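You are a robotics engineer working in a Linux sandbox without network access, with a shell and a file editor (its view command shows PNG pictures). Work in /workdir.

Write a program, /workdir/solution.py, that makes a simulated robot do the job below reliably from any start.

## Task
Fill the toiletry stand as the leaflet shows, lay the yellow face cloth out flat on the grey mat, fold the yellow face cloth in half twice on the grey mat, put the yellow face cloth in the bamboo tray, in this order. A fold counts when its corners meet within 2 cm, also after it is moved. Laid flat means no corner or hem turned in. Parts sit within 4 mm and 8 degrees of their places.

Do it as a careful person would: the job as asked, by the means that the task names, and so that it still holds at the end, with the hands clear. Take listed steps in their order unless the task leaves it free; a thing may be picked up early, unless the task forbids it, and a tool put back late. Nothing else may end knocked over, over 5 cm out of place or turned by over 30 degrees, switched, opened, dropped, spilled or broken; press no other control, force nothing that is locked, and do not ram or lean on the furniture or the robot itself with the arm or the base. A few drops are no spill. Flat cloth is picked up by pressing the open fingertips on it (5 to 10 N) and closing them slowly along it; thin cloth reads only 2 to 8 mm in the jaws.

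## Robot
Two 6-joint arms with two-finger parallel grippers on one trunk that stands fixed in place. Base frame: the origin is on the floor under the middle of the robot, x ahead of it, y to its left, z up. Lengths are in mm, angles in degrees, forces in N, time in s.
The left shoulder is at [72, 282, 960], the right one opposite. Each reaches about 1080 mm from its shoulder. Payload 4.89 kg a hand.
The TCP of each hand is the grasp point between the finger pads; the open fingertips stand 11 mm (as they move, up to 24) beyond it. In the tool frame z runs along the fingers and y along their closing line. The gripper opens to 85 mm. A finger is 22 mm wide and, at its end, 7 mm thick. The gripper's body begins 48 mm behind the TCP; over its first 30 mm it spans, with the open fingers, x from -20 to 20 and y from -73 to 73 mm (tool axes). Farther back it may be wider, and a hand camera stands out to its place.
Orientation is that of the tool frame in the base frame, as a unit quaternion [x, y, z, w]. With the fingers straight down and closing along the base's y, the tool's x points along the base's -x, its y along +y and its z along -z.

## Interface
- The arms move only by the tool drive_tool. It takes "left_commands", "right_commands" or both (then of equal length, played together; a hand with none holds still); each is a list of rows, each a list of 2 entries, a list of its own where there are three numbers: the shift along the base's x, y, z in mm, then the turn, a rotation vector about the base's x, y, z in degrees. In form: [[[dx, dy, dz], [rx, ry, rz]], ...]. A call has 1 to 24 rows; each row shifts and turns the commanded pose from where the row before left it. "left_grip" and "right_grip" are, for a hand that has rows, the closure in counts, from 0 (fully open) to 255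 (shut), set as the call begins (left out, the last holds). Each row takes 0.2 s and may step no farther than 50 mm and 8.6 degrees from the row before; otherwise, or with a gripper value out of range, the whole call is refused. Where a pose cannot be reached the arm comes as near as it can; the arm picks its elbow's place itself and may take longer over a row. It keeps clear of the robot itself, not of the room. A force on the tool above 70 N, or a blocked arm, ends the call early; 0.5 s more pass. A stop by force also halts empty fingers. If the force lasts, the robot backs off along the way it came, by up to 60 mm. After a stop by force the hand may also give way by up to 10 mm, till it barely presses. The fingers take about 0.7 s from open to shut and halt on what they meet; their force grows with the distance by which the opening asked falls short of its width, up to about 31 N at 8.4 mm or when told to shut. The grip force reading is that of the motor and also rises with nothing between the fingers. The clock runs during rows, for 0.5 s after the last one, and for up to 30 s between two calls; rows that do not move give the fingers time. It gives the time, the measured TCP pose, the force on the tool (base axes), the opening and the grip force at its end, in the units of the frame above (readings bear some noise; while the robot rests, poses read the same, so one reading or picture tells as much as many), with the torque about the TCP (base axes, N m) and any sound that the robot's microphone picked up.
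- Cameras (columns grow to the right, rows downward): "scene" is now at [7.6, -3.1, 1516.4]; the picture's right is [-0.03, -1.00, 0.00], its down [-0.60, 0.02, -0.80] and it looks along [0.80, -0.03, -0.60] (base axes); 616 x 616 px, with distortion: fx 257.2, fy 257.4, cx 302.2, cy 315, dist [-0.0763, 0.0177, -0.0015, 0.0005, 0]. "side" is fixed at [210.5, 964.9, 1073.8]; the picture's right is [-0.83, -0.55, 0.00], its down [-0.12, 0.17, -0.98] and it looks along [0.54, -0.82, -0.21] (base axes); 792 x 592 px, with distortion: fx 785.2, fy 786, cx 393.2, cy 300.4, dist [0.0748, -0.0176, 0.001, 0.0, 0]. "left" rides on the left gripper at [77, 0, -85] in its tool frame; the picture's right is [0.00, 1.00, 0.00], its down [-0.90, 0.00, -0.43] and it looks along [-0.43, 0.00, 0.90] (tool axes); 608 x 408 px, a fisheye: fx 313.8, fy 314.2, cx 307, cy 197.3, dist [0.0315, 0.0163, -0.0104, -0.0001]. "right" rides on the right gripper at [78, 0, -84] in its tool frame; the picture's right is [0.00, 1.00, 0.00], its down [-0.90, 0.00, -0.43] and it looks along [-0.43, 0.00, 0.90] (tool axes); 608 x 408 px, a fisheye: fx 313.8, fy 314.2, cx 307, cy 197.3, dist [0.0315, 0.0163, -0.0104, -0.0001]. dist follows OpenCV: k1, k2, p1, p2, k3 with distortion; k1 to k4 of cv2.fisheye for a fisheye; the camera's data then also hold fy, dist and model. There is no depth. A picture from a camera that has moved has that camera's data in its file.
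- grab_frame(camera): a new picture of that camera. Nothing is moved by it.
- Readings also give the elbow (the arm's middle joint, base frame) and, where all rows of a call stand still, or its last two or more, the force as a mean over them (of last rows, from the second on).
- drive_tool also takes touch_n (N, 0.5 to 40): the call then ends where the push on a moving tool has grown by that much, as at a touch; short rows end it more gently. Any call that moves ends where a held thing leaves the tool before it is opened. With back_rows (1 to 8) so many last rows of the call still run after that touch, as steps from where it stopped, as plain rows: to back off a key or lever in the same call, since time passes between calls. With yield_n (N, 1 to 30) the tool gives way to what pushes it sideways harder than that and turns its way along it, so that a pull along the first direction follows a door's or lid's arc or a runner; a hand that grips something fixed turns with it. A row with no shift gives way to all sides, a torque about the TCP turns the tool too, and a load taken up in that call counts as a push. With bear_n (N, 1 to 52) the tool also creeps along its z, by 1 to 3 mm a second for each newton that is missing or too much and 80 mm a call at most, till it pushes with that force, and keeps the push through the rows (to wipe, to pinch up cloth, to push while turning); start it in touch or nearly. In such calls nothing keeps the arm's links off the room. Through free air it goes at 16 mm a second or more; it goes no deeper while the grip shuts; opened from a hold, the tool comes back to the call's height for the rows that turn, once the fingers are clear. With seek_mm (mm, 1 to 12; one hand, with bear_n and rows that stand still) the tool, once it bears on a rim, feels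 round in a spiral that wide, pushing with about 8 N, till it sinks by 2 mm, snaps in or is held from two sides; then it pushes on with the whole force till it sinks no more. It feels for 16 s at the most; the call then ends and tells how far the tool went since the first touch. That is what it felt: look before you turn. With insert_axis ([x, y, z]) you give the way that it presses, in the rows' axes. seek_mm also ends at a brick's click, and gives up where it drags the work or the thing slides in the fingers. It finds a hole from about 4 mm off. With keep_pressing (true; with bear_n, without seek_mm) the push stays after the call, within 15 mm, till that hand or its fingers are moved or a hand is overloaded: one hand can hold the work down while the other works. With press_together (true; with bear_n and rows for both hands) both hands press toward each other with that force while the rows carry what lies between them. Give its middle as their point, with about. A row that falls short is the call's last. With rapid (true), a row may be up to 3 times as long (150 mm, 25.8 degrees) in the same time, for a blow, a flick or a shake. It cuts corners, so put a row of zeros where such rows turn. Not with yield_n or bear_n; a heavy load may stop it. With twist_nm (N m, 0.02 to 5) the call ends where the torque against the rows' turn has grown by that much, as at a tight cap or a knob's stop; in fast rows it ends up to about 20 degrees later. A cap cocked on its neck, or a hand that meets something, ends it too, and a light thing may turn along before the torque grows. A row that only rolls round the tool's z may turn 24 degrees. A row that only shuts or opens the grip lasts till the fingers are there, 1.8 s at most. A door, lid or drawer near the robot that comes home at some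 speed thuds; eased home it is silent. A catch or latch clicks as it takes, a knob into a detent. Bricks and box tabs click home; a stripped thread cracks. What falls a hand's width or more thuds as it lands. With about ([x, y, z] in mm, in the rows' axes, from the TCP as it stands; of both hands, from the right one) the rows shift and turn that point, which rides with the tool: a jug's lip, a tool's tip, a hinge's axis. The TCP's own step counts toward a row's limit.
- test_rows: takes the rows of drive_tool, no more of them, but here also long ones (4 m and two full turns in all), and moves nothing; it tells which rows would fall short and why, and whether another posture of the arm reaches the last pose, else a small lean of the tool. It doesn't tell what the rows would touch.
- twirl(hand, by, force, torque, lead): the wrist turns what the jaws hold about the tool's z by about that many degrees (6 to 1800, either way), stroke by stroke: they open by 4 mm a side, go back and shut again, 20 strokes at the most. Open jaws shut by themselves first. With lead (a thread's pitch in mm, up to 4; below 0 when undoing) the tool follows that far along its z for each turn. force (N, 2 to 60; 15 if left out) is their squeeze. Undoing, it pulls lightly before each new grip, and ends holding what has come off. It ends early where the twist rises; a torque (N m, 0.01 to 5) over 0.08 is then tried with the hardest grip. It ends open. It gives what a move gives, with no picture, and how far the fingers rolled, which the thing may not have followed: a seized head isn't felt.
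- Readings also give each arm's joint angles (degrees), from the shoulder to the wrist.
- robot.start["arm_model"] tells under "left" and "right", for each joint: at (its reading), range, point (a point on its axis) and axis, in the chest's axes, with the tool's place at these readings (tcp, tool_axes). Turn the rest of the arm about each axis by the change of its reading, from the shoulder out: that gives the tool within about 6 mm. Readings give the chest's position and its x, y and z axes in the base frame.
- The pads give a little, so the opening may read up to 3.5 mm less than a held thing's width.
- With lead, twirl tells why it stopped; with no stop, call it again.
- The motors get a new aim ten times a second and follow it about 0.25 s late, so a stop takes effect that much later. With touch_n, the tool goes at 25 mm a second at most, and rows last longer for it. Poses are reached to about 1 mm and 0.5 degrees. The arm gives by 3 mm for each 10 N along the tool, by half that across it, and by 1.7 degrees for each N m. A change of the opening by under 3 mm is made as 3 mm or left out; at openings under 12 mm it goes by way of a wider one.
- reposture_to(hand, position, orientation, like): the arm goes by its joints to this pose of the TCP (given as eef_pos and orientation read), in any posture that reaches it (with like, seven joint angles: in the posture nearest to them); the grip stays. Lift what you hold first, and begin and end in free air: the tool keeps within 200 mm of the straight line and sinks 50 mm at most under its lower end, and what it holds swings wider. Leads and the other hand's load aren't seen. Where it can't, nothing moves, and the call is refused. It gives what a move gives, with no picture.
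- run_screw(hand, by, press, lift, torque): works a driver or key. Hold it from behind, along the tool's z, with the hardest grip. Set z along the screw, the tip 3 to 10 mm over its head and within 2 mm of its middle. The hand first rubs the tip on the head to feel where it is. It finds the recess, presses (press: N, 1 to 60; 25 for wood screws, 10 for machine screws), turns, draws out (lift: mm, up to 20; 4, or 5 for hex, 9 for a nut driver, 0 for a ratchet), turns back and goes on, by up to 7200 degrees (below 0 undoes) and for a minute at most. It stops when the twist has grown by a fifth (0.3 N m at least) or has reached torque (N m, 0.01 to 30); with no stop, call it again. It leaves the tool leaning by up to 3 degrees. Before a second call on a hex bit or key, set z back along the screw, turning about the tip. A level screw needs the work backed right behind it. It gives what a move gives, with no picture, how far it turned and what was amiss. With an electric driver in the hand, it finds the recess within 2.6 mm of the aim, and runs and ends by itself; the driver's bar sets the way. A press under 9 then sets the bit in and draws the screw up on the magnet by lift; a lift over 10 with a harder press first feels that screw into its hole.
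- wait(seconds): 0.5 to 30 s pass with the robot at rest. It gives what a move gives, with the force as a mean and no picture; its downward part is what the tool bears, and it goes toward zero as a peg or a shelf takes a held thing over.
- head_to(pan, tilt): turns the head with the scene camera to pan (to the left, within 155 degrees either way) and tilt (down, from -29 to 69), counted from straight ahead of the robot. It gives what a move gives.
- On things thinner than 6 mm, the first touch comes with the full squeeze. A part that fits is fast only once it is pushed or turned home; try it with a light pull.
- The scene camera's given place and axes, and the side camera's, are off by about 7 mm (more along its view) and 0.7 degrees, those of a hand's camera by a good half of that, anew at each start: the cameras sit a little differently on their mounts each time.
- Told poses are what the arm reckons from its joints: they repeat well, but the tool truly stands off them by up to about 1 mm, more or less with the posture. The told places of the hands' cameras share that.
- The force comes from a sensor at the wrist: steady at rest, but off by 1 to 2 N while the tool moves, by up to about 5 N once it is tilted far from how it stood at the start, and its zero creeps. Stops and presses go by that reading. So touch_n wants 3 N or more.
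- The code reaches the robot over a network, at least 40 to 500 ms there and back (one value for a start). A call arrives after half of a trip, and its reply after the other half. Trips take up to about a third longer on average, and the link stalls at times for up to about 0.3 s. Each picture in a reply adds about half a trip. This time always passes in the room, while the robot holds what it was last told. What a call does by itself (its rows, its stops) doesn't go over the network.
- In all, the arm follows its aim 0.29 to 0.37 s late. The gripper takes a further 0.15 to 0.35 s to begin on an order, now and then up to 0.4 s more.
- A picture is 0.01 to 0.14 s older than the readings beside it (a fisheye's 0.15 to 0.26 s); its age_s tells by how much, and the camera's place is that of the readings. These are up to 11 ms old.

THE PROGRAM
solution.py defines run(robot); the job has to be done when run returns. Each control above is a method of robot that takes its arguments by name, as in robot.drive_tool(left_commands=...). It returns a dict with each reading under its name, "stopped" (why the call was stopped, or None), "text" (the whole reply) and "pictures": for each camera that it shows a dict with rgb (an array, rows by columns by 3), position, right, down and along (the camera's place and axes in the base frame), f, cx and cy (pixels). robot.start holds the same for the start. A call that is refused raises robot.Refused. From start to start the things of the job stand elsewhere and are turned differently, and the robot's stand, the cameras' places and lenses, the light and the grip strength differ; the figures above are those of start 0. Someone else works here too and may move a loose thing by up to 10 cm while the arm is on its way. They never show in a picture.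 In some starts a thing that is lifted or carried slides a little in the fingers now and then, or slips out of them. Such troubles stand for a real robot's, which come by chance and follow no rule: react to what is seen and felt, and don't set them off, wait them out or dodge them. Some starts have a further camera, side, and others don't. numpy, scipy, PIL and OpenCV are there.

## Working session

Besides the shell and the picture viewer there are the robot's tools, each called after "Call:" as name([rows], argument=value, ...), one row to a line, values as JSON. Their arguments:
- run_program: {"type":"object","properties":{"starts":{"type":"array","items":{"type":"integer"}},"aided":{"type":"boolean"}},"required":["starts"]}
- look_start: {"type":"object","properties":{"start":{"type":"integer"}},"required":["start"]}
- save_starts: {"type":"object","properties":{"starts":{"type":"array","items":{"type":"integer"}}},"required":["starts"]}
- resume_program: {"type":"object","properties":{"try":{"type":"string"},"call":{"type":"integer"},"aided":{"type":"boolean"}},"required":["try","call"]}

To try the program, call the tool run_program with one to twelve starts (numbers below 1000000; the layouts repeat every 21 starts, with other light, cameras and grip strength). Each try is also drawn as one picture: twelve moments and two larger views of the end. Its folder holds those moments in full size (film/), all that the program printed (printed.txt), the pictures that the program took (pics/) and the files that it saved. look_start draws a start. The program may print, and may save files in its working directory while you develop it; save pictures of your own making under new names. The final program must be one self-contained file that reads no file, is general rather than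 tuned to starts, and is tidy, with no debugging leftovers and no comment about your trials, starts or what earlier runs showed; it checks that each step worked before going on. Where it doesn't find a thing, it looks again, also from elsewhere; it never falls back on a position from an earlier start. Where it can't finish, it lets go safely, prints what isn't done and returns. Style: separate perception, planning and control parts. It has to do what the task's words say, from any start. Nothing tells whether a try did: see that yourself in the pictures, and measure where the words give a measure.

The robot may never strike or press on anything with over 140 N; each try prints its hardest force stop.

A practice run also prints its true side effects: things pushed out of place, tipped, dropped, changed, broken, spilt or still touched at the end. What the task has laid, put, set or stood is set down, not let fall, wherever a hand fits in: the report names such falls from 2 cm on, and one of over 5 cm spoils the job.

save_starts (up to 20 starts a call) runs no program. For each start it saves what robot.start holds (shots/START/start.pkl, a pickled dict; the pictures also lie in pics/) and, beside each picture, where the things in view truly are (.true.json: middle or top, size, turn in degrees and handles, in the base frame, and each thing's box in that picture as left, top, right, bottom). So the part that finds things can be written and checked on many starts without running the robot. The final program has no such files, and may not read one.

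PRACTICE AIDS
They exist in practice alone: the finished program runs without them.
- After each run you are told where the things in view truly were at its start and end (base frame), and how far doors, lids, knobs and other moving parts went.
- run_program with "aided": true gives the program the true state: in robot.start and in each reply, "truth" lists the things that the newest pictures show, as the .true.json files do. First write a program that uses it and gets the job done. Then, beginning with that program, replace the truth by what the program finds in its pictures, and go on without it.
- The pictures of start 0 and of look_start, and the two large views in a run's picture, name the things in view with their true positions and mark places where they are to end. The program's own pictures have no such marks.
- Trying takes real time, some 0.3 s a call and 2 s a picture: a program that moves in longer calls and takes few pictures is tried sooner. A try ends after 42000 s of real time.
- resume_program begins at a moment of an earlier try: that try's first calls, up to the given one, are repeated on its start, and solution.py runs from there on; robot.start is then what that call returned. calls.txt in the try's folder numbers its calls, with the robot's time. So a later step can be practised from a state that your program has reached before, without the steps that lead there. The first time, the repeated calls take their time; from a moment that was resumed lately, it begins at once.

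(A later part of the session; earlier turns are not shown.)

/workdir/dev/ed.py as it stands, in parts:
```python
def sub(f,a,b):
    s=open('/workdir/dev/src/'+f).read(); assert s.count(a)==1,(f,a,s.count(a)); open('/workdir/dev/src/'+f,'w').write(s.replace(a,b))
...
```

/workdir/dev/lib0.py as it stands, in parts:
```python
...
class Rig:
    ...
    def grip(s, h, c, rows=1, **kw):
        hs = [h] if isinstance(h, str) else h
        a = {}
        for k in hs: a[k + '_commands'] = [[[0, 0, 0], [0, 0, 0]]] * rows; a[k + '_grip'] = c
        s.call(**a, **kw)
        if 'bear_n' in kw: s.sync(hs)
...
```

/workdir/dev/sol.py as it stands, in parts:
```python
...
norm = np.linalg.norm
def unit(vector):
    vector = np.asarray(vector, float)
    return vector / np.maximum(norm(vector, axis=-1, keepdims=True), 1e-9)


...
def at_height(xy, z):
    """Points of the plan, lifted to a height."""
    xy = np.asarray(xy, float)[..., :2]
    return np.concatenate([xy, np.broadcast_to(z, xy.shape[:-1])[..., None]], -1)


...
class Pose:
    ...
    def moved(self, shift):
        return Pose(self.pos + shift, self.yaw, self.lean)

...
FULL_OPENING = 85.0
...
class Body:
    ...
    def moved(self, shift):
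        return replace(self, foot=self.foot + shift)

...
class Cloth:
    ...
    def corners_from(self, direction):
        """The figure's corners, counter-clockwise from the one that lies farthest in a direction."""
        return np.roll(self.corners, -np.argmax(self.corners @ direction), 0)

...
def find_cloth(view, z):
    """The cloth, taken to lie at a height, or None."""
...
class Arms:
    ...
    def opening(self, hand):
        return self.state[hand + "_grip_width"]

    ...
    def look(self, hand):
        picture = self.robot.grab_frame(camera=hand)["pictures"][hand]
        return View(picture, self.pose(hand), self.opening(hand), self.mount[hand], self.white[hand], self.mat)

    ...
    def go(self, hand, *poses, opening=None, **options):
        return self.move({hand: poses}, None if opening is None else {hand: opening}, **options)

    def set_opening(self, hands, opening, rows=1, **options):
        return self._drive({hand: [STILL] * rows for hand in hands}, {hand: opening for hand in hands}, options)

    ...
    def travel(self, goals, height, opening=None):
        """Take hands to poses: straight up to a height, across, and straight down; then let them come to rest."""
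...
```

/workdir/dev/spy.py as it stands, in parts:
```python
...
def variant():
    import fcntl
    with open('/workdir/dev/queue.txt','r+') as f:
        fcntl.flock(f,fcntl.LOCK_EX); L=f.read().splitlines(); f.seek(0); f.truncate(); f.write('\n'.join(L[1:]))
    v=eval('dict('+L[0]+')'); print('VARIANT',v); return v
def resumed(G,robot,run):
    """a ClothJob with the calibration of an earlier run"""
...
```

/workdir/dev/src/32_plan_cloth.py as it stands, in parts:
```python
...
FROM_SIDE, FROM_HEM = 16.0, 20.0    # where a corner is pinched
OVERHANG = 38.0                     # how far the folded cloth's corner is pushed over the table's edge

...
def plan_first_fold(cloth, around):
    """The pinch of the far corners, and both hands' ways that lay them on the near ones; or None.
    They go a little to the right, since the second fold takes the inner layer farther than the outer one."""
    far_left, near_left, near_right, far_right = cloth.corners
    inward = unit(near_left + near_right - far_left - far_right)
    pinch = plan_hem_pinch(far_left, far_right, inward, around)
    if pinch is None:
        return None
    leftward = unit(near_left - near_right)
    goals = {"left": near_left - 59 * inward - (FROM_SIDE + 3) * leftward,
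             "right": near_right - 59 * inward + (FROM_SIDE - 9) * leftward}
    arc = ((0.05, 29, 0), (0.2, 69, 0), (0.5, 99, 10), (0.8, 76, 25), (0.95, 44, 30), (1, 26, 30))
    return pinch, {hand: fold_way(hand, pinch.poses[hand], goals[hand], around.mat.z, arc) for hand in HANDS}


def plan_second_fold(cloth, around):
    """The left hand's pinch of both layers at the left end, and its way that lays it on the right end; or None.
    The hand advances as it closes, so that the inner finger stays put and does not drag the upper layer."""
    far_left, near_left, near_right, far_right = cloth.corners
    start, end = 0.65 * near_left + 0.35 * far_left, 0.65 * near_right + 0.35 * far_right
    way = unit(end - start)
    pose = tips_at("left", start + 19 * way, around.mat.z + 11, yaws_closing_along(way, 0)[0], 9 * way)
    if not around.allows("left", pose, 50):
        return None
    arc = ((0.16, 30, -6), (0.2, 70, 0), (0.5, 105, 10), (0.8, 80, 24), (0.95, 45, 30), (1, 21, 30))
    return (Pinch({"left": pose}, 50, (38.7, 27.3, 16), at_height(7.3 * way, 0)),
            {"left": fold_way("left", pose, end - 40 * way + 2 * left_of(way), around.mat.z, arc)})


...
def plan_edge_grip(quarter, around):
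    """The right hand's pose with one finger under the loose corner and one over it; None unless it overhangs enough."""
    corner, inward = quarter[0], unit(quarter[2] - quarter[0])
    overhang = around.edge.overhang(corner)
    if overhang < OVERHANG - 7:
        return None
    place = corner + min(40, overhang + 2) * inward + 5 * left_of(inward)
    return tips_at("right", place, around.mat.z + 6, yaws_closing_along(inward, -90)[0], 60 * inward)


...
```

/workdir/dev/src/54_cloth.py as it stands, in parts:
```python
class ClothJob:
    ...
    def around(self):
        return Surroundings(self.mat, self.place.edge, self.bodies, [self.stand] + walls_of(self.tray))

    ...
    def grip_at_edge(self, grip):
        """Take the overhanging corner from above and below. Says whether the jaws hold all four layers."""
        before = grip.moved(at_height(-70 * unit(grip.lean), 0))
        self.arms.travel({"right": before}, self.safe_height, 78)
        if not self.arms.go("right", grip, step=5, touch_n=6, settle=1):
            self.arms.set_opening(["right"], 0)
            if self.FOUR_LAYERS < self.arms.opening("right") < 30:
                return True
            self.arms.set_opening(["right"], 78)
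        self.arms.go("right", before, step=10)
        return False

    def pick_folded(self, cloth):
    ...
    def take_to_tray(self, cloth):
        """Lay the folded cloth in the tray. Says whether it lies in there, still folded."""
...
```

```bash
cd /workdir/dev; cat src/40_control.py src/50_job.py src/52_stand.py src/60_run.py src/26_judge.py; cat ed.py build.py
```

```text
# ======================================================================================================
# Control
# ======================================================================================================

STILL = [[0, 0, 0], [0, 0, 0]]
LONGEST_CALL, LONGEST_TURN = 24, 7.0


def grip_counts(opening):
    return int(np.clip(round(255 * (1 - opening / FULL_OPENING)), 0, 255))


def rows_along(hand, start, goal, count):
    """The drive rows that take a hand to the goal in so many steps, and the pose where they end."""
    poses = [start] + [within_reach(hand, start.toward(goal, i / count)) for i in range(1, count + 1)]
    return [[(b.pos - a.pos).tolist(), (b.rotation * a.rotation.inv()).as_rotvec(degrees=True).tolist()]
            for a, b in zip(poses, poses[1:])], poses[-1]


class Arms:
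    """Moves both arms and takes pictures with their cameras."""

    def __init__(self, robot):
        self.robot, self.state = robot, robot.start
        self.mount = {hand: np.zeros_like(MOUNT_SPREAD) for hand in HANDS}
        self.white, self.mat = {hand: np.ones(3) for hand in HANDS}, None

    def pose(self, hand):
        pos = self.state[hand + "_eef_pos"]
        return Pose.from_reading(pos, self.state[hand + "_orientation"], bearing(outward_from(hand, pos)))

    def opening(self, hand):
        return self.state[hand + "_grip_width"]

    def is_gripping(self, hand):
        return self.state[hand + "_gripper_force"] > 5 and self.opening(hand) > 1.5

    def force(self, hand):
        return np.array(self.state[hand + "_ft_force"])

    def look(self, hand):
        picture = self.robot.grab_frame(camera=hand)["pictures"][hand]
        return View(picture, self.pose(hand), self.opening(hand), self.mount[hand], self.white[hand], self.mat)

    def _drive(self, rows, openings, options):
        """Send the rows, in several calls if they are many. Gives why they were stopped, or None."""
        grips = {hand + "_grip": grip_counts(opening) for hand, opening in (openings or {}).items()}
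        for first in range(0, len(next(iter(rows.values()))), LONGEST_CALL):
            commands = {hand + "_commands": rows[hand][first:first + LONGEST_CALL] for hand in rows}
            self.state = self.robot.drive_tool(**commands, **grips, **options)
            grips = {}
            if self.state["stopped"]:
                break
        return self.state["stopped"]

    def move(self, ways, openings=None, step=45.0, settle=0, **options):
        """Take hands through their lists of poses, in time with each other.
        Gives why they did not get to the end, or None."""
        rows, last = {hand: [] for hand in ways}, {hand: self.pose(hand) for hand in ways}
        for goals in zip(*ways.values()):
            count = max(int(norm(goal.pos - last[hand].pos) / step) + 1 for hand, goal in zip(ways, goals))
            while True:
                legs = {hand: rows_along(hand, last[hand], goal, count) for hand, goal in zip(ways, goals)}
                turn = max(norm(row[1]) for leg, _ in legs.values() for row in leg)
                if turn <= LONGEST_TURN:
                    break
                count = int(count * turn / LONGEST_TURN) + 1
            for hand, (leg, end) in legs.items():
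                rows[hand] += leg
                last[hand] = end
        stopped = self._drive({hand: rows[hand] + [STILL] * settle for hand in ways}, openings, options)
        if not stopped and any(norm(self.pose(hand).pos - last[hand].pos) > 12 for hand in ways):
            return "fell short"
        return stopped

    def go(self, hand, *poses, opening=None, **options):
        return self.move({hand: poses}, None if opening is None else {hand: opening}, **options)

    def set_opening(self, hands, opening, rows=1, **options):
        return self._drive({hand: [STILL] * rows for hand in hands}, {hand: opening for hand in hands}, options)

    def bear(self, hands, force, rows=3, **options):
        return self._drive({hand: [STILL] * rows for hand in hands}, None, dict(options, bear_n=force))

    def travel(self, goals, height, opening=None):
        """Take hands to poses: straight up to a height, across, and straight down; then let them come to rest."""
        ways = {}
        for hand, goal in goals.items():
            start = self.pose(hand)
            level = height if norm(goal.pos[:2] - start.pos[:2]) > 15 or abs(goal.yaw - start.yaw) > 10 else 0
            ways[hand] = [pose.up(max(0, level - pose.pos[2])) for pose in (start, goal)] + [goal]
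        return self.move(ways, None if opening is None else dict.fromkeys(goals, opening), settle=2)


# ======================================================================================================
# The job
# ======================================================================================================

def parking_pose(hand):
    return Pose([500, 480 * SIDE[hand], USUAL_TABLE_HEIGHT + 360])


class Workplace:
    """The arms with their cameras calibrated, the mat from which all searches start, and the table's edge."""

    def __init__(self, arms):
        self.arms = arms
        self.mat = self._locate_mat()
        views = {hand: self._look_round_mat(hand) for hand in HANDS}
        self.mat, arms.mount = calibrate(views, self.mat)
        arms.white, arms.mat = {hand: table_colour(views[hand], self.mat) for hand in HANDS}, self.mat
        self.table_z = self.mat.z - MAT_THICKNESS
        for hand in HANDS:
            for view in views[hand]:
                view.white = arms.white[hand]
        self.edge = find_table_edge(views["left"] + views["right"], self.mat)

    def above_mat(self, x, y, height, yaw=0.0, lean=(0.0, 0.0)):
        return Pose(at_height(self.mat.centre + [x, y], self.mat.z + height), yaw, lean)

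    def level_at(self, point):
        """The height of the mat or the table under a point."""
        return self.mat.z if self.mat.outside_by(point) < 0 else self.table_z

    def region(self, x, y, size):
        """A piece of the table, counted from the mat's middle."""
        return Rect(self.mat.centre + [x, y], 0.0, np.array(size, float), self.table_z)

    def _locate_mat(self):
        height = USUAL_TABLE_HEIGHT + 390
        self.arms.travel({"right": parking_pose("right")}, height - 30)
        for x, y in ((660, 60), (660, 220), (660, -100), (560, 60), (760, 60)):
            self.arms.travel({"left": Pose([x, y, height], 0, (6, 0))}, height - 30, FULL_OPENING)
            mat = find_mat(self.arms.look("left"))
            if mat:
                return mat
        raise Trouble("the grey mat is not to be seen")

    def _look_round_mat(self, hand):
        side, views = SIDE[hand], []
        for x, y, height, yaw, lean in ((-110, 10, 375, 0, 6), (-100, 0, 190, 0, 0), (-20, -50, 250, 90, 0),
                                        (-60, 60, 220, -45, 25), (0, 100, 330, -90, 0), (30, 50, 220, -150, 0)):
            pose = self.above_mat(x, side * y, height, side * yaw, lean * heading(side * yaw))
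            self.arms.go(hand, pose, opening=FULL_OPENING, settle=2)
            views.append(self.arms.look(hand))
        self.arms.go(hand, self.above_mat(-180, 350 * side, 350), parking_pose(hand))
        return views


class StandJob:
    """Puts the parts in the stand in the leaflet's order."""

    HAND, ATTEMPTS = "left", 10
    LOOKOUTS = ((-110, 330, 360), (0, 400, 360), (-120, 440, 250), (70, 440, 250), (70, 240, 250), (-120, 240, 250),
                (-110, 10, 375), (-30, 600, 300))

    def __init__(self, place):
        self.place, self.arms = place, place.arms
        self.area = place.region(45, 320, (540, 1000))
        self.safe_height = place.table_z + 170
        self.stand, self.filled, self.loose = None, [], {}
        self.held = None

    def run(self):
        self.search(LEAFLET_ORDER)
        for part in LEAFLET_ORDER:
            if not any(self.transfer(part) for _ in range(self.ATTEMPTS)):
                raise Trouble(f"the {part.name} does not get into the stand")
            self.filled.append(part)
            del self.loose[part]
        self.arms.travel({self.HAND: parking_pose(self.HAND)}, self.safe_height)

    def others(self, part):
        return ([body for other, body in self.loose.items() if other is not part]
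                + [seated(other, self.stand) for other in self.filled])

    def view_from(self, pose, opening=FULL_OPENING):
        self.arms.travel({self.HAND: pose}, self.safe_height, opening)
        return self.arms.look(self.HAND)

    def search(self, parts):
        """Look over the table, from as many places as it takes to find the stand and these parts."""
        stand, matches = None, {}
        for count, lookout in enumerate(self.LOOKOUTS, 1):
            view = self.view_from(self.place.above_mat(*lookout))
            stand = stand or find_stand(view, self.area, self.filled)
            for part in parts:
                body, quality = find_part(view, part, self.area, stand)
                if body and quality > matches.get(part, 0):
                    self.loose[part], matches[part] = body, quality
            if stand and len(matches) == len(parts) and count >= 2:
                self.stand = stand
                return
        raise Trouble("not to be seen: " + ", ".join(["the stand"] * (not stand)
                                                     + [f"the {p.name}" for p in parts if p not in matches]))

    def plan(self, body):
        return plan_transfer(self.HAND, body, seated(body.part, self.stand), self.others(body.part), self.stand)

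    def inspect(self, part):
        """Look at a part and its neighbours from above it. Gives the part, or None if it is not there."""
        if part not in self.loose:
            self.search([part])
        place = self.loose[part].middle
        view = self.view_from(self.plan(standing(part, place, self.place.table_z)).grasp.up(115))
        for other, body in list(self.loose.items()):
            if norm(body.middle - place) < 200:
                near = Rect(body.middle[:2], 0.0, np.array([270.0, 270.0]), self.place.level_at(body.middle))
                seen, quality = find_part(view, other, near, self.stand)
                if seen and (other is part or quality > SURE_MATCH):
                    self.loose[other] = seen
                elif other is part:
                    del self.loose[part]
                    return None
        return self.loose[part]

    def stand_up(self, body):
        """Take a part that lies or leans, and set it down on the mat, upright if the hand can turn it so far."""
        spot = self.place.above_mat(-50, 40, 0).pos
        grasp, opening, goal = plan_righting(self.HAND, body, spot, self.others(body.part), self.stand)
        self.arms.travel({self.HAND: grasp.up(60)}, self.safe_height, opening)
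        self.arms.go(self.HAND, grasp, step=5, touch_n=6, settle=1)
        self.arms.set_opening([self.HAND], 0)
        if self.holds(body.part) and not self.arms.travel({self.HAND: goal.up(35)}, self.safe_height + 20):
            self.arms.go(self.HAND, goal.up(-15), step=3, touch_n=4)
            self.loose[body.part] = body.carried(grasp, goal)
        self.let_go(body.part)

    def transfer(self, part):
        """One attempt to get a part into its place. Says whether it is there."""
        body = self.inspect(part)
        if body is None:
            return False
        if body.tilt > UPRIGHT:
            self.stand_up(body)
            return False
        if norm(body.foot - seated(part, self.stand).foot) < 3:
            return True
        transfer = self.plan(body)
        inserted = self.take(body, transfer) and self.carry(transfer) and self.insert(transfer.place_yaw)
        if self.held and not inserted:
            self.put_back(body, transfer.grasp.yaw)
        self.let_go(part)
        if inserted and self.is_seated(part):
            return True
        del self.loose[part]
        return False

    def holds(self, part):
        narrowest = min(radius for _, radius in part.profile + part.cap)
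        return 2 * narrowest - 6 < self.arms.opening(self.HAND) < 2 * part.radius + 4

    def take(self, body, transfer):
        """Grasp the part. Says whether it is between the fingers."""
        view = self.view_from(transfer.grasp.up(60), transfer.opening)
        seen = find_again(view, body, self.others(body.part))
        if seen is None or norm(seen.foot - body.foot) > 8:
            return False
        grasp = transfer.grasp.moved(seen.foot - body.foot)
        if self.arms.go(self.HAND, grasp.up(55), grasp, step=5, touch_n=8, settle=1):
            return False
        self.arms.set_opening([self.HAND], 0)
        self.held = seen if self.holds(body.part) else None
        return self.held is not None

    def move_held(self, foot, yaw, **options):
        """Take the held part's foot to a place. Says whether the part is still held."""
        if self.held:
            before = self.arms.pose(self.HAND)
            self.arms.go(self.HAND, placing_pose(before, self.held, foot, yaw), **options)
            self.held = self.held.carried(before, self.arms.pose(self.HAND)) if self.holds(self.held.part) else None
        return self.held is not None

    def move_and_watch(self, foot, yaw, **options):
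        """move_held through free air, then look how the part sits.
        Gives the view, or None if the part is lost, held up on the way or has slid down in the fingers."""
        if not self.move_held(foot, yaw, step=22, settle=2, **options):
            return None
        view = self.arms.look(self.HAND)
        seen = find_in_hand(view, self.held)
        self.held = seen or self.held
        return view if seen and norm(seen.foot[:2] - foot[:2]) < 12 and seen.foot[2] > foot[2] - 12 else None

    def carry(self, transfer):
        """Bring the held part just over its place, and find the stand anew from there. Says whether that worked."""
        part, yaw = self.held.part, transfer.place_yaw
        goal = seated(part, self.stand)
        lifted, brink, over = plan_part_way(self.held, goal, self.others(part), self.stand)
        if not (self.move_and_watch(lifted, transfer.grasp.yaw) and self.move_and_watch(brink, yaw, touch_n=4)):
            return False
        for foot in (over, goal.foot + UP * (part.sinks + 20)):
            view = self.move_and_watch(foot, yaw, touch_n=4)
            if view is None:
                return False
            stand, fit = fit_stand(view, self.stand, self.filled, [self.held], goal.foot[:2])
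            if fit < GOOD_FIT:
                return False
        self.stand = stand
        return True

    def insert(self, yaw):
        """Lower the part into its hole; where it lands on the rim, try a little to the side. Says whether it sank in."""
        part = self.held.part
        seat = seated(part, self.stand).foot
        for offset in tap_offsets():
            goal = seat + at_height(offset, 0)
            for _ in range(2):
                self.move_held(goal + UP * (part.sinks + 6), yaw, settle=1)
            if not self.move_held(goal - 8 * UP, yaw, step=2.5, touch_n=4):
                return False
            if self.held.foot[2] > seat[2] + 3:
                before = self.arms.pose(self.HAND)
                self.arms.bear([self.HAND], 10, rows=8, yield_n=2)
                self.held = self.held.carried(before, self.arms.pose(self.HAND))
            if self.held.foot[2] < seat[2] + part.sinks / 2:
                self.move_held(at_height(self.held.foot, seat[2] - 8), yaw, step=2.5, touch_n=4)
                return True
            if not self.move_and_watch(at_height(self.held.foot, seat[2] + part.sinks + 20), yaw):
                return False
        return False

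    def put_back(self, origin, yaw):
        """Set the held part down where it stood, allowing for its hanging lower than is thought."""
        height = carry_height(self.held, origin, self.others(origin.part), self.stand) + origin.part.height / 2
        self.move_held(at_height(self.held.foot, height), self.arms.pose(self.HAND).yaw, step=22)
        self.move_held(at_height(origin.foot, height), yaw, step=22, settle=1)
        self.move_held(origin.foot - 10 * UP, yaw, step=5, touch_n=4)

    def let_go(self, part):
        """Open the fingers a little and rise clear."""
        self.arms.set_opening([self.HAND], max(release_opening(part), self.arms.opening(self.HAND)))
        self.held, pose = None, self.arms.pose(self.HAND)
        self.arms.go(self.HAND, pose.up(40), pose.at(at_height(pose.pos, max(self.safe_height, pose.pos[2] + 40))),
                     step=25, settle=2)

    def is_seated(self, part):
        view = self.arms.look(self.HAND)
        self.stand, _ = fit_stand(view, self.stand, self.filled + [part], (), seated(part, self.stand).foot[:2])
        in_front = [body for body in self.others(part) if body.part.hole < part.hole]
        return find_seated(view, part, self.stand, in_front) is not None


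def withdraw(arms):
    """Set down whatever a hand still holds, then take both hands up and back, clear of everything."""
    for hand in HANDS:
        pose = arms.pose(hand)
        if arms.is_gripping(hand):
            arms.go(hand, pose.at(at_height(pose.pos, USUAL_TABLE_HEIGHT + 20)), step=5, touch_n=4)
            arms.set_opening([hand], min(FULL_OPENING, arms.opening(hand) + 25))
            arms.go(hand, arms.pose(hand).up(120), step=25)
    arms.travel({hand: parking_pose(hand) for hand in HANDS}, USUAL_TABLE_HEIGHT + 200, FULL_OPENING)


def run(robot):
    arms = Arms(robot)
    to_do = ["fill the toiletry stand", "lay the cloth flat, fold it twice and put it in the tray"]
    try:
        place = Workplace(arms)
        stand_job = StandJob(place)
        stand_job.run()
        to_do.pop(0)
        ClothJob(place, stand_job.others(None), stand_job.stand).run()
        print("Done: the stand is filled, and the folded cloth lies in the tray.")
    except (Trouble, robot.Refused) as reason:
        print(f"Stopped: {reason}. Not done: {'; '.join(to_do)}.")
    try:
        withdraw(arms)
    except robot.Refused as reason:
        print(f"The hands are not withdrawn: {reason}")


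def judge_flat(cloth, mat):
    """Whether the cloth lies on the mat with no corner or hem turned in."""
    return bool(cloth.is_whole and np.abs(cloth.sides - CLOTH_SIDE - 2).max() < 9 and cloth.bluntness < 9
                and cloth.waviness < 10 and mat.outside_by(cloth.corners).max() < 0)


def judge_folded(cloth, layers_deep, layers_wide):
    """Whether the outline is that of the cloth folded so often each way, with its corners together."""
    excess = cloth.size - CLOTH_SIDE / np.array([layers_deep, layers_wide])
    return bool(cloth.is_whole and -18 < excess.min() and excess.max() < 20 and cloth.bluntness < 22
                and cloth.waviness < 18)


def find_top_edge(view, corner, along, inward, z):
    """The line on which the uppermost layer ends near a corner: the innermost straight step from shade to light."""
    depths, slopes, run = np.arange(-15, 40, 0.5), np.arange(-0.24, 0.25, 0.04), np.arange(15.0, 55.0)
    across = depths[:, None, None] + slopes[:, None] * (run - run.mean())
    probes = at_height(corner + across[..., None] * inward + run[:, None] * along, z)
    tone = np.log(view.sample(view.lightness, probes) + 6)
    steps = np.percentile(tone[3:] - tone[:-3], 30, axis=2)
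    strongest = steps.max(1)
    peaks = np.flatnonzero((strongest > 0.03) & (strongest == maximum_filter1d(strongest, 7)))
    i = peaks[-1] if len(peaks) else strongest.argmax()
    return corner + depths[i:i + 4].mean() * inward + run.mean() * along, unit(along + slopes[steps[i].argmax()] * inward)


def find_corner_gap(view, corner, inward, z):
    """How far apart the layers end at a corner of the folded cloth. The uppermost layer's corner counts,
    and all those that stand out of the outline."""
    cloth = find_cloth(view, z)
    if cloth is None or abs(cloth.depth_at(corner)) > 25:
        return np.inf
    sides = heading(bearing(inward) + np.array([-45, 45]))
    top = crossing(find_top_edge(view, corner, *sides, z), find_top_edge(view, corner, *sides[::-1], z))
    near = np.flatnonzero(norm(cloth.outline - corner, axis=1) < 50)
    outermost = near[(cloth.outline[near] @ inward).argmin()]
    ends = np.vstack([top, cloth.outline[outermost], cloth.outline[np.intersect1d(cloth.bends(5, 140), near)]])
    return float(norm(ends[:, None] - ends, axis=2).max())


def judge_unmoved(view, cloth):
    """Whether the cloth under the hand still has its outline where it was."""
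    outward = -left_of(unit(np.roll(cloth.outline, -8, 0) - np.roll(cloth.outline, 8, 0)))
    inside, outside = (at_height(cloth.outline + way * 12 * outward, cloth.z) for way in (-1, 1))
    near = norm(cloth.outline - view.hand_pose.pos[:2], axis=1) < 90
    visible = near & cloth.seen & (view.sample(view.clear, inside) > 0.9) & (view.sample(view.clear, outside) > 0.9)
    wrong = view.sample(view.yellowness, inside) < view.sample(view.yellowness, outside) + 0.15
    return bool((wrong & visible).sum() < 20 + 0.5 * visible.sum())
def sub(f,a,b):
    s=open('/workdir/dev/src/'+f).read(); assert s.count(a)==1,(f,a,s.count(a)); open('/workdir/dev/src/'+f,'w').write(s.replace(a,b))
def cut(f,a,b,new):
    s=open('/workdir/dev/src/'+f).read(); i=s.index(a); j=s.index(b,i) if b else len(s); open('/workdir/dev/src/'+f,'w').write(s[:i]+new+s[j:])
"""build.py [final | tail.py] : concatenate the sources into solution.py"""
import sys,glob
src=''.join(open(f).read() for f in sorted(glob.glob('/workdir/dev/src/*.py')))
open('/workdir/dev/sol.py','w').write(src)
arg=sys.argv[1] if len(sys.argv)>1 else None
if arg=='lib': sys.exit()
if arg!='final':
    if arg: src+='\n\n'+open(arg).read()
    src+="\n\nimport sys; sys.path.insert(0, '/workdir/dev')\nimport spy\nrun = spy.wrap(run, globals())\n"
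open('/workdir/solution.py','w').write(src)
```

```bash
cd /workdir/dev; cp -r src src_bak5; cat tail_z.py | head -60; cat spy.py; ls ../runs | grep -E '^07[01]'; tail -40 ../runs/071_start89/calls.txt
```

```text
P=dict(run='052_start48',steps='scp',slide='push',plean=0,gap=6,inset=16,dy=60,press=4,rise=0,pat=6,patd=25,patopen=0,pats=3,over=38,ls=60)
ORDER=None
def truth(): return np.array(spy.CUR.truth['yellow face cloth']['own_corners'])
def report(tag,cloth=None,inward=None):
    global ORDER
    c=truth()
    if ORDER is None: ORDER=np.argsort(c[:,2])
    c=c[ORDER]
    if cloth is not None:
        i=norm(cloth.corners-c[:,:2].mean(0),axis=1).argmin(); q=np.roll(cloth.corners,-i,0)
        inward=unit(unit(q[1]-q[0])+unit(q[2]-q[3])+unit(q[3]-q[0])+unit(q[2]-q[1]))
    A=heading(bearing(inward)+np.array([-45,45])); d=c-c[0]; d[:,:2]=d[:,:2]@A.T; D=c[:,None]-c[None]
    print('R %-9s xy %2.0f 3d %2.0f'%(tag,norm(D[...,:2],axis=2).max(),norm(D,axis=2).max()),d[1:].round().astype(int).tolist(),c[0].astype(int).tolist(),'b%.0f'%bearing(inward),'top',int(spy.CUR.truth['yellow face cloth']['top_z']),spy.short(cloth)[6:33] if cloth else '')
    return inward
def run(robot):
    P.update(spy.variant())
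    j=spy.resumed(globals(),robot,P['run']); a=j.arms; m=j.mat; S=P['steps']; around=j.around; edge=around.edge
    cloth=j.locate_cloth(4); inward=report('start',cloth); q=cloth.corners_from(-m.axes.sum(0)); middle=q.mean(0)
    turn=wrap(bearing(edge.inward)-bearing(middle-q[0]))
    if P['slide']=='push':
        way=plan_push(q,around); L=P['plean']; new=[]
        for p in way:
            tips=p.to_base([0,0,11]); n=Pose(tips,p.yaw,L*heading(p.yaw)); n=n.moved(tips-n.to_base([0,0,11])).up(11*np.sin(np.radians(L))).moved(at_height((P['gap']-6)*heading(p.yaw),0)); new.append(n)
        j.push(new); end=way[-1].pos[:2]-90*heading(way[-1].yaw)
    else:
        along=unit(q[2]-q[3]); c=(q[2]+q[3])/2-P['inset']*left_of(along); yaw=bearing(along)+90
        end=middle+(edge.overhang(middle)+norm(middle-q[0])-P['over'])*edge.inward+P['dy']*left_of(edge.inward)
        j.stand_aside(['left']); start=Pose(at_height(c,m.z+11+4),yaw)
        a.travel({'right':start.up(42)},j.safe_height,85); a.go('right',start,step=4,touch_n=P['press']); z=a.pose('right').pos[2]+P['rise']
        way=[Pose(at_height(middle+s*(end-middle)+norm(c-middle)*heading(bearing(c-middle)+s*turn),z),yaw+s*turn) for s in (0,.25,.5,.75,1)]
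        a.go('right',*way,step=7,settle=1); print('R F',a.force('right'),z); a.go('right',a.pose('right').up(60),step=20)
    cloth=find_cloth(j.view_from('right',Pose(at_height(end-[0,0],m.z+231))),m.z+10); report('slid',cloth)
    q=cloth.corners_from(-edge.inward); print('R overhang %.0f'%edge.overhang(q[0]))
    grip=plan_edge_grip(q,around)
    if 'c' not in S or grip is None: return
    inward=unit(q[2]-q[0]); ok=j.grip_at_edge(grip); report('grip %.1f'%a.opening('right'),inward=inward)
    if not ok: return
    tray=j.tray; lifting,laying=plan_carry(grip,tray,m)
    j.lead(lifting,20); j.lead(laying,16)
    a.set_opening(['right'],36); p=a.pose('right'); back=p.moved(-50*p.axes[:,2]); a.go('right',back,back.up(80),step=12)
    look=lambda:find_cloth(j.view_from("right",Pose(at_height(tray.centre-[50,0],tray.z+185))),tray.z-5)
    cloth=look(); inward=report('tray',cloth)
    if 'p' in S:
        a.state=robot.wait(seconds=20); cloth=look(); report('waited',cloth)
        for d in P['patd'] if isinstance(P['patd'],tuple) else [P['patd']]:
            q=cloth.corners_from(-inward); pose=Pose(at_height(q[0]+d*inward,tray.z-20+5+tip_length(P['patopen'])),bearing(inward))
            a.travel({'right':pose.up(45)},j.safe_height,P['patopen']); a.go('right',pose,step=4,touch_n=P['pat']); a.bear(['right'],P['pat'],rows=5*P['pats']); report('pressed',inward=inward)
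            a.go('right',a.pose('right').up(40),step=10); cloth=look(); report('pat%d'%d,cloth)
"""Development only: logs calls, saves views with the truth."""
import sys,pickle,time,functools,traceback,os
import numpy as np
np.set_printoptions(precision=1,suppress=True,linewidth=200)
CUR=None
def where(skip=('_drive','drive_tool','grab_frame','move','go','look','set_opening','bear','traced','align','call','travel','view_from','move_held')):
    f=sys._getframe(2)
    while f and (f.f_code.co_name in skip or f.f_code.co_name.startswith('<')): f=f.f_back
    return f.f_code.co_name if f else '?'
class Spy:
    def __init__(s,robot,G):
        s.r=robot; s.G=G; s.start=robot.start; s.Refused=robot.Refused; s.n=0; s.state=robot.start; s.truth={}; s.note(robot.start); s.arms=None
    def note(s,o):
        for t in o.get('truth') or []:
            if 'centre' in t or t['name']=='grey mat':
                old=s.truth.get(t['name']); s.truth[t['name']]=t
                if old and 'centre' in t and 'cloth' not in t['name'] and (np.linalg.norm(np.array(old['centre'])-t['centre'])>2.5 or abs(old.get('tilt',0)-t.get('tilt',0))>2):
                    print('      T',t['name'],t['centre'],'tilt',t.get('tilt'))
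                if 'cloth' in t['name'] and (not old or np.abs(np.array(old['own_corners'])-t['own_corners']).max()>1.5):
                    print('      C',np.array(t['own_corners']).astype(int).tolist(),t['lies_open'],int(t['top_z']))
    def call(s,name,kw):
        t=time.time(); o=getattr(s.r,name)(**kw); s.n+=1; s.state=o
        txt=f"[{s.n}] {where()} t={o['t']:.0f}"
        for h in ('left','right'):
            if h+'_commands' in kw or kw.get('hand')==h:
                P=s.G['Pose'].from_reading(o[h+'_eef_pos'],o[h+'_orientation'],0)
                txt+=f" {h[0].upper()}{P.pos} y{P.yaw:.0f} l{P.lean.round().astype(int)} F{np.array(o[h+'_ft_force']).round().astype(int)} w{o[h+'_grip_width']} g{o[h+'_gripper_force']:.0f}"
        txt+=''.join(f' {k}={v}' for k,v in kw.items() if 'commands' not in k and 'grip' not in k)
        if o.get('stopped'): txt+=' STOP '+o['stopped'].replace('stopped in ','').replace('the force on the tool changed by as much as was asked','touch').split(';')[0][:90]
        if o.get('sound'): txt+=' SOUND '+str(o['sound'])[:60]
        if 'seek_mm' in kw or os.environ.get('FULL'): txt+=' TEXT '+o['text'][:300].replace('\n',' | ')
        print(txt); s.note(o); return o
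    def drive_tool(s,**kw): return s.call('drive_tool',kw)
    def wait(s,**kw): return s.call('wait',kw)
    def reposture_to(s,**kw): return s.call('reposture_to',kw)
    def test_rows(s,**kw): s.n+=1; return s.r.test_rows(**kw)
    def grab_frame(s,camera):
        o=s.r.grab_frame(camera=camera); s.n+=1; w=where(); s.note(o)
        if camera in('left','right'):
            d=dict(picture=o['pictures'][camera],hand=camera,pos=s.state[camera+'_eef_pos'],quat=s.state[camera+'_orientation'],opening=s.state[camera+'_grip_width'],truth=o.get('truth'),known=dict(s.truth))
            if s.arms: d.update(mount=s.arms.mount[camera],white=s.arms.white[camera],mat=s.arms.mat and (s.arms.mat.centre,s.arms.mat.yaw,s.arms.mat.size,s.arms.mat.z))
            pickle.dump(d,open(f'v{s.n:03d}_{w}.pkl','wb'))
        print(f'[{s.n}] look {camera} {w}')
        return o
def short(v):
    if isinstance(v,np.ndarray): return str(v) if v.size<13 else f'<{v.shape}>'
    if isinstance(v,(float,np.floating)): return f'{v:.2f}'
    if isinstance(v,(list,tuple)): return '('+', '.join(short(x) for x in v[:8])+')'
    if isinstance(v,dict): return '{'+', '.join(f'{short(k)}:{short(x)}' for k,x in v.items())+'}'
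    n=type(v).__name__
    if n=='Pose': return f'Pose({v.pos} y{v.yaw:.0f} l{v.lean.round()})'
    if n=='Part': return v.name
    if n=='Tip': return f'Tip({v.pos} a{v.angle:.0f} f{v.flaw:.1f})'
    if n=='Cloth': return f'Cloth({v.size} b{v.bluntness:.1f} w{v.waviness:.1f} whole={v.is_whole} {v.corners.round().astype(int).tolist()})' if v.bluntness<30 else f'Cloth(at {v.centre} whole={v.is_whole})'
    if hasattr(v,'__dataclass_fields__'): return n+'('+', '.join(short(getattr(v,k)) for k in v.__dataclass_fields__)+')'
    return str(v)
def wrap(run,G):
    def wrapped(robot):
        global CUR
        out=sys.stdout; sys.stdout=open('log.txt','w',buffering=1)
        CUR=s=Spy(robot,G)
        init=G['Arms'].__init__
        def init2(a,*x,**k): init(a,*x,**k); s.arms=a
        G['Arms'].__init__=init2
        def trace(f,name):
            @functools.wraps(f)
            def traced(*a,**k):
                t=time.process_time(); r=f(*a,**k); dt=time.process_time()-t
                print(f'   > {name} {short(r)[:330]}'+(f' ({dt:.1f}s)' if dt>.5 else '')); return r
            return traced
        for name,f in list(G.items()):
            if callable(f) and name.startswith(('find_','plan_','calibrate','fit_stand','judge_')) and name not in('find_part','plan_tip_pinch','plan_transfer','plan_first_tip'): G[name]=trace(f,name)
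        try: run(s)
        except BaseException: traceback.print_exc(file=sys.stdout); print('CRASH',file=out)
        print('END'); sys.stdout=out
    return wrapped
def load(f,S):
    d=pickle.load(open(f,'rb'))
    v=S.View(d['picture'],S.Pose.from_reading(d['pos'],d['quat'],0),d['opening'],np.r_[d.get('mount',np.zeros(6)),0,0][:8],d.get('white',np.ones(3)),S.Rect(*d['mat']) if d.get('mat') else S.Rect(np.array(d['known']['grey mat']['top'][:2]),0.,np.array([348.,358.]),743.) if 'grey mat' in d['known'] else None)
    v.truth={t['name']:t for t in d['truth'] or [] if 'centre' in t or t['name']=='grey mat'}; v.known=d['known']; v.hand=d['hand']; v.file=f
    return v
def variant():
    import fcntl
    with open('/workdir/dev/queue.txt','r+') as f:
        fcntl.flock(f,fcntl.LOCK_EX); L=f.read().splitlines(); f.seek(0); f.truncate(); f.write('\n'.join(L[1:]))
    v=eval('dict('+L[0]+')'); print('VARIANT',v); return v
def resumed(G,robot,run):
    """a ClothJob with the calibration of an earlier run"""
    import glob
    D=[pickle.load(open(f,'rb')) for f in sorted(glob.glob(f'/workdir/runs/{run}/v*.pkl'))[13:20]]
    arms=G['Arms'](robot)
    for d in D: arms.mount[d['hand']]=d['mount']; arms.white[d['hand']]=d['white']
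    K=D[-1]['known']; Rect=G['Rect']; p=G['Workplace'].__new__(G['Workplace']); p.arms=arms; p.table_z=740.
    p.mat=Rect(np.array(K['grey mat']['top'][:2]),0.,np.array([348.,358.]),743.)
    arms.mat=p.mat; p.edge=G['Edge'](p.mat.centre-[205,0],np.array([1.,0]))
    t=K['toiletry stand']; st=Rect(np.array(t['centre'][:2]),t['yaw']+90,G['STAND_SIZE'],762.)
    j=G['ClothJob'](p,[G['seated'](q,st) for q in G['LEAFLET_ORDER']],st)
    t=K['bamboo tray']; j.tray=Rect(np.array(t['centre'][:2]),t['yaw']+90,G['TRAY_SIZE'],766.)
    return j
070_start57
070_start60
070_start61
070_start62
070_start64
070_start66
070_start72
070_start75
070_start77
070_start78
070_start79
070_start80
071_start84
071_start86
071_start88
071_start89
071_start90
071_start91
071_start92
071_start94
071_start95
071_start97
071_start98
071_start99
229 557.0 s drive_tool
230 557.5 s grab_frame
231 560.5 s drive_tool
232 562.1 s drive_tool
233 563.7 s drive_tool
234 565.9 s drive_tool
235 568.1 s drive_tool
236 569.6 s drive_tool
237 572.4 s drive_tool
238 574.3 s drive_tool
239 579.4 s drive_tool
240 581.1 s drive_tool
241 583.5 s drive_tool
242 586.6 s drive_tool
243 587.0 s grab_frame
244 591.6 s drive_tool
245 592.1 s grab_frame
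246 596.8 s drive_tool
247 600.0 s drive_tool
248 605.7 s drive_tool
249 607.8 s drive_tool
250 611.4 s drive_tool
251 611.8 s grab_frame
252 615.5 s drive_tool
253 615.9 s grab_frame
254 622.0 s drive_tool
255 626.3 s drive_tool
256 628.5 s drive_tool
257 632.6 s drive_tool
258 638.4 s drive_tool
259 642.6 s drive_tool
260 644.6 s drive_tool
261 648.0 s drive_tool
262 651.7 s drive_tool
263 652.0 s grab_frame
264 654.9 s drive_tool
265 655.3 s grab_frame
266 659.5 s drive_tool
267 659.9 s grab_frame
268 664.1 s drive_tool
```

```bash
cd /workdir/dev; cat tail_r.py; cat queue.txt; cat gaps.py; cat pu.py; cat res.py
```

```text
P=dict(run='052_start20',view=84,end=12,last=(0.95,42),touch=None,open=25,way=((15,25),(30,120)),film=0,step=20,lean=30,gl=50,gr=45,sh=0,up=0)
def truth(): return np.array(spy.CUR.truth['yellow face cloth']['own_corners'])
def run(robot):
    import glob,types
    P.update(spy.variant())
    j=spy.resumed(globals(),robot,P['run']); a=j.arms; m=j.mat; a.look('left'); c=truth()
    f=[f for f in sorted(glob.glob(f"/workdir/runs/{P['run']}/v*locate_cloth.pkl")) if int(f.split('/v')[-1][:3])<=P['view']][-1]
    cloth=find_cloth(spy.load(f,types.SimpleNamespace(**globals())),m.z+3)
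    i=np.argsort(-c[:,1]); i=[k[np.argsort(c[k,0])] for k in (i[:2],i[2:])]
    def report(tag):
        if P['film']: a.look('left')
        c=truth(); print('R %-7s'%tag,[((c[k[1]]-c[k[0]]).astype(int).tolist(),int(c[k[0]][0])) for k in i],[(round(tips_of(a.pose(h))[2]-743),round(a.force(h)[2])) for h in HANDS])
    far_left, near_left, near_right, far_right = cloth.corners
    inward = unit(near_left + near_right - far_left - far_right); pinch = plan_hem_pinch(far_left, far_right, inward, j.around); leftward = unit(near_left - near_right)
    goals = {"left": near_left - P['gl'] * inward - (FROM_SIDE + 6+P['sh']) * leftward,"right": near_right - P['gr'] * inward + (FROM_SIDE - 12-P['sh']) * leftward}
    L=P['lean']; arc = ((0.05, 29, 0), (0.2, 69, 0), (0.5, 99, L/3), (0.8, 76, L-5), (*P['last'], L), (1, P['end'], L))
    ways={hand: fold_way(hand, pinch.poses[hand], goals[hand], m.z, arc) for hand in HANDS}
    if P['film']:
        a.move({h:ways[h][:-1] for h in HANDS},step=20,settle=1); report('near'); a.move({h:ways[h][-1:] for h in HANDS},step=20,settle=1)
    else: a.move(ways,step=20,settle=1)
    report('led')
    if P['up']: a.move({h:[a.pose(h).up(P['up']*max(0,a.force(h)[2]-2))] for h in HANDS},settle=1); report('up')
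    a.set_opening(HANDS,P['open']); report('open')
    p={h:a.pose(h) for h in HANDS}
    W=[{h:[p[h].moved([-b,0,u])] for h in HANDS} for b,u in P['way']]
    if P['film']:
        for w in W: a.move(w,step=P['step']); report('out')
    else: a.move({h:[w[h][0] for w in W] for h in HANDS},step=P['step'])
    j.locate_cloth(2); report('END')
"""gaps.py run.. : the sequence of judgements, with seen / true gaps"""
import sys,glob,re,ast,numpy as np
for r in sys.argv[1:]:
  for d in sorted(glob.glob('/workdir/runs/%03d_*'%int(r))):
    out=[]; c=None; pos=None; hand=None
    for l in open(d+'/log.txt'):
        if l.startswith('      C'): c=np.array(ast.literal_eval(l[8:l.rindex(']')+1]))
        m=re.search(r'look (\w+) gap_at',l)
        if m: hand=m[1]
        if '> find_corner_gap' in l:
            s=float(l.split()[2]); t='?'
            if c is not None:
                q=c[:,:2]
                if np.ptp(q,axis=0).max()>150: q=q[np.argsort(q[:,1])][2:] if hand=='left' else q[np.argsort(q[:,1])][:2]
                t='%.0f'%np.linalg.norm(q[:,None]-q,axis=2).max()
            out.append(f'{s:.0f}/{t}')
        for k,v in (('plan_unfurling','u'),('plan_corner_pair Pinch','p'),('plan_first_fold','F1'),('plan_second_fold','F2'),('look right pick_folded','push'),('plan_carry','CARRY'),('judge_folded False','x'),('judge_unmoved False','MOVED'),('plan_middle','m')):
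            if k in l: out.append(v)
    print(d[18:],' '.join(out))
import sys,glob,numpy as np,re,ast
for d in sorted(glob.glob('/workdir/runs/%03d_*'%int(sys.argv[1]))):
    L=open(d+'/log.txt').read().splitlines(); out=''; after=False
    for l in L:
        if l.startswith('      C'): c=np.array(eval(l[8:l.rindex(']')+1]))
        if 'find_table_edge' in l: ex=float(l.split('[')[1].split()[0])
        if '> plan_second_fold' in l: 
            if out: print(d[18:],out)
            out=''
        if 'look right pick_folded' in l: after=True
        if after and '> find_cloth' in l:
            after=False; K=np.array(ast.literal_eval(l[l.index('[['):l.rindex(']]')+2]),float); i=np.linalg.norm(K-c[:,:2].mean(0),axis=1).argmin(); u=K[(i+2)%4]-K[i]
            out+=f' | oh{ex-K[i,0]:.0f} a{np.degrees(np.arctan2(u[1],u[0])):.0f} z{c[:,2].min()-740}'
        if 'grip_at_edge t=' in l and ('STOP' in l or ' g0' not in l): out+=' '+('STOP' if 'STOP' in l else re.search(r'w[\d.]+',l)[0])
    if out: print(d[18:],out)
"""res.py run : short result of each try"""
import sys,glob,re,ast,numpy as np,collections
for d in sorted(glob.glob('/workdir/runs/%03d_*'%int(sys.argv[1]))):
    try: L=open(d+'/log.txt').read().splitlines()
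    except: print(d,'no log'); continue
    t=[l for l in L if ' t=' in l][-1].split(' t=')[1].split()[0]
    C=[l for l in L if l.startswith('      C')]
    c=np.array(ast.literal_eval(C[-1][8:C[-1].rindex(']')+1])); D=c[:,None]-c[None]; b=c[c[:,2].argmin()]
    n=lambda k:sum(k in l for l in L)
    print(d[18:],'t',t,'takes',n('look left take'),'pairs',n('> plan_stretching')//2,'unf',n('> plan_unfurling'),'f1',n('> plan_first_fold'),'f2',n('> plan_second_fold'),'slides',n('look right pick_folded'),'carry',n('> plan_carry'),'xy %.0f 3d %.0f'%(np.linalg.norm(D[...,:2],axis=2).max(),np.linalg.norm(D,axis=2).max()),(c[np.argsort(c[:,2])][1:]-b).tolist(),[l[:110] for l in L if re.match('Stopped|Done|.*Error',l)])
```

```bash
cd /workdir/dev; grep -nE '^\[2(4[6-9]|5[0-9]|6[0-2])\]|      C' ../runs/071_start89/log.txt | tail -32 | cut -c1-200
python3 - <<'E'
from ed import *
sub('54_cloth.py','''        """Take the overhanging corner from above and below. Says whether the jaws hold all four layers."""
        before = grip.moved(at_height(-70 * unit(grip.lean), 0))
        self.arms.travel({"right": before}, self.safe_height, 78)
        if not self.arms.go("right", grip, step=5, touch_n=6, settle=1):
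            self.arms.set_opening(["right"], 0)
            if self.FOUR_LAYERS < self.arms.opening("right") < 30:
                return True
            self.arms.set_opening(["right"], 78)
        self.arms.go("right", before, step=10)
        return False
''','''        """Take the overhanging corner from above and below; the lower finger comes from beneath it, as it may droop.
        Says whether the jaws hold all four layers."""
        before, beneath = (grip.moved(at_height(run * unit(grip.lean), -10)) for run in (-70, 9))
        self.arms.travel({"right": before}, self.safe_height, FULL_OPENING)
        if not self.arms.go("right", beneath, step=5, touch_n=6, settle=1):
            self.arms.set_opening(["right"], 58)
            self.arms.go("right", grip, step=5, settle=1)
            self.arms.set_opening(["right"], 0)
            if self.FOUR_LAYERS < self.arms.opening("right") < 30:
                return True
            self.arms.set_opening(["right"], FULL_OPENING)
        self.arms.go("right", before, step=10)
        return False
''')
sub('32_plan_cloth.py','OVERHANG = 38.0 ','OVERHANG = 36.0 ')
sub('32_plan_cloth.py','overhang < OVERHANG - 7','overhang < OVERHANG - 5')
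sub('32_plan_cloth.py','(FROM_SIDE + 3) * leftward','(FROM_SIDE + 4.5) * leftward')
sub('32_plan_cloth.py','(FROM_SIDE - 9) * leftward','(FROM_SIDE - 10.5) * leftward')
sub('32_plan_cloth.py','end - 40 * way','end - 38 * way')
E
cat > tail_s.py <<'E'
P=dict(run='071_start89')
def truth(): return np.array(spy.CUR.truth['yellow face cloth']['own_corners'])
def report(tag):
    c=truth(); D=c[:,None]-c[None]
    print('R %-9s xy %2.0f 3d %2.0f'%(tag,norm(D[...,:2],axis=2).max(),norm(D,axis=2).max()),c[np.argsort(c[:,2])].astype(int).tolist())
def run(robot):
    P.update(spy.variant())
    j=spy.resumed(globals(),robot,P['run']); a=j.arms; m=j.mat
    cloth=find_cloth(a.look('right'),m.z+10); report('start')
    q=cloth.corners_from(-j.around.edge.inward); grip=plan_edge_grip(q,j.around)
    j.pick_folded=lambda c: grip if j.grip_at_edge(grip) and (report('grip') or True) else None
    print('R done',j.take_to_tray(cloth)); report('end')
E
echo "run='071_start89'" > queue.txt; python3 build.py tail_s.py
```

```text
410:      C [[666, 91, 746], [657, 77, 771], [666, -200, 756], [659, -190, 746]] 0.5 779
412:      C [[666, 81, 748], [659, 64, 781], [666, -200, 756], [659, -190, 746]] 0.49 782
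414:      C [[668, 77, 746], [660, 68, 780], [666, -200, 756], [659, -190, 746]] 0.48 783
416:      C [[666, 75, 755], [657, 65, 787], [666, -200, 756], [659, -190, 746]] 0.48 792
418:      C [[674, -135, 768], [662, -185, 780], [665, -200, 753], [659, -190, 746]] 0.26 803
420:      C [[667, -145, 784], [662, -189, 780], [665, -200, 754], [659, -190, 746]] 0.26 794
422:      C [[664, -193, 769], [660, -197, 756], [665, -200, 752], [659, -190, 746]] 0.27 779
436:[246] push t=597 R[ 820.4 -119.4  802.3] y3 l[22  1] F[0 0 0] w85.1 g0
437:[247] push t=600 R[ 819.1 -119.3  760.1] y3 l[22  1] F[-1  0  0] w85.1 g0 touch_n=4
438:[248] push t=606 R[ 693.6 -129.4  759.5] y-46 l[ 15 -16] F[ 0  0 -1] w85.1 g0
439:      C [[542, -98, 759], [539, -102, 743], [542, -110, 739], [555, -98, 718]] 0.26 782
440:[249] push t=608 R[ 702.2 -137.9  822.2] y-46 l[ 15 -16] F[-1  0 -1] w85.1 g0
441:      C [[541, -97, 760], [538, -99, 742], [541, -106, 737], [556, -95, 715]] 0.27 782
442:[250] locate_tray t=611 L[ 584.8  380.8 1042.9] y-0 l[0 0] F[-1 -1  0] w85.1 g0 R[ 724.7 -379.4 1103. ] y-0 l[0 0] F[0 0 0] w85.1 g0
443:[251] look right locate_tray
445:[252] pick_folded t=616 L[ 583.8  380.7 1042.2] y0 l[0 0] F[-1 -1  0] w85.1 g0 R[644.8 -78.9 975.6] y0 l[0 0] F[0 0 1] w85.1 g0
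446:[253] look right pick_folded
450:[254] grip_at_edge t=622 R[ 487.  -101.9  760.6] y-83 l[59  8] F[-1 -1  0] w78.4 g0
451:[255] grip_at_edge t=626 R[556.2 -92.5 760.4] y-83 l[59  8] F[-2 -1  0] w78.4 g0 touch_n=6
452:[256] grip_at_edge t=628 R[556.4 -92.4 761.9] y-83 l[59  8] F[-2 -1  3] w10.4 g42
453:      C [[544, -92, 772], [538, -96, 768], [559, -104, 758], [579, -92, 739]] 0.27 779
455:[257] lead t=633 R[649.1 -81.3 977.8] y-82 l[60  8] F[-1 -2 -1] w10.4 g43
456:      C [[637, -81, 988], [631, -85, 984], [652, -93, 974], [674, -81, 956]] 0.17 988
457:[258] lead t=638 R[ 747.8 -371.4  926.6] y-40 l[39 46] F[ 0 -1  1] w10.0 g43
458:      C [[737, -380, 937], [736, -386, 933], [756, -378, 923], [767, -356, 904]] 0.17 937
459:[259] lead t=643 R[ 673.8 -458.2  787.5] y-40 l[26 31] F[ 0 -1  1] w10.0 g43
460:      C [[666, -463, 801], [664, -470, 800], [681, -467, 784], [688, -450, 754]] 0.25 801
461:[260] take_to_tray t=645 R[ 673.7 -458.3  787.4] y-40 l[26 31] F[ 0 -1  1] w35.9 g0
462:      C [[671, -461, 806], [665, -473, 799], [675, -475, 778], [685, -452, 749]] 0.26 806
463:[261] take_to_tray t=648 R[ 652.1 -483.1  905.1] y-40 l[26 31] F[ 1 -1  1] w35.9 g0
464:      C [[656, -476, 784], [654, -486, 773], [665, -489, 766], [684, -453, 748]] 0.26 784
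465:[262] locate_tray t=652 L[ 584.7  380.6 1042.1] y0 l[0 0] F[ 0 -1  0] w85.1 g0 R[ 724.8 -379.6 1101.4] y0 l[0 0] F[0 0 0] w85.1 g0
```

Call:
resume_program(try="071_start89", call=253, aided=true)

```text
start 89: the program ran to its end; ended at 671 s after 21 calls; force stops 0; side effects: none; picture: runs/072_start89/film.png
truly, at the start (base frame, mm): toiletry stand middle [798.0, 211.0, 751.0], turned -89.0 degrees; footed soap dish middle [641.0, 312.0, 756.0], turned -130.0 degrees; shampoo bottle middle [808.0, 334.0, 782.0], turned 121.0 degrees; shower gel bottle middle [888.0, 359.0, 782.0], turned -159.0 degrees; lotion bottle middle [759.0, 450.0, 782.0], turned -153.0 degrees; tooth mug middle [738.0, 301.0, 777.0], turned -23.0 degrees; round guest soap middle [690.0, 407.0, 750.0], turned -71.0 degrees; yellow face cloth middle [1001.0, -354.0, 757.0], its own corners [[1084.0, -278.0, 743.0], [1029.0, -417.0, 743.0], [979.0, -457.0, 743.0], [920.0, -239.0, 747.0]], 36% lying open; grey mat top [785.0, -50.0, 743.0], turned -90.0 degrees; bamboo tray top [724.0, -409.0, 746.0], turned -85.0 degrees; bamboo tray middle [724.0, -409.0, 753.0], turned -85.0 degrees
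truly, at the end (base frame, mm): toiletry stand middle [798.0, 211.0, 751.0], turned -89.0 degrees; footed soap dish middle [683.0, 210.0, 762.0], turned -138.0 degrees; shampoo bottle middle [749.0, 210.0, 788.0], turned 110.0 degrees; shower gel bottle middle [803.0, 211.0, 788.0], turned -171.0 degrees; lotion bottle middle [857.0, 212.0, 788.0], turned -171.0 degrees; tooth mug middle [919.0, 212.0, 783.0], turned -12.0 degrees; round guest soap middle [685.0, 209.0, 782.0], turned -92.0 degrees; yellow face cloth middle [728.0, -406.0, 759.0], its own corners [[665.0, -471.0, 778.0], [666.0, -480.0, 760.0], [674.0, -485.0, 755.0], [665.0, -473.0, 749.0]], 27% lying open; grey mat top [785.0, -50.0, 743.0], turned -90.0 degrees; bamboo tray top [724.0, -409.0, 746.0], turned -85.0 degrees; bamboo tray middle [724.0, -409.0, 753.0], turned -85.0 degrees
CRASH
```

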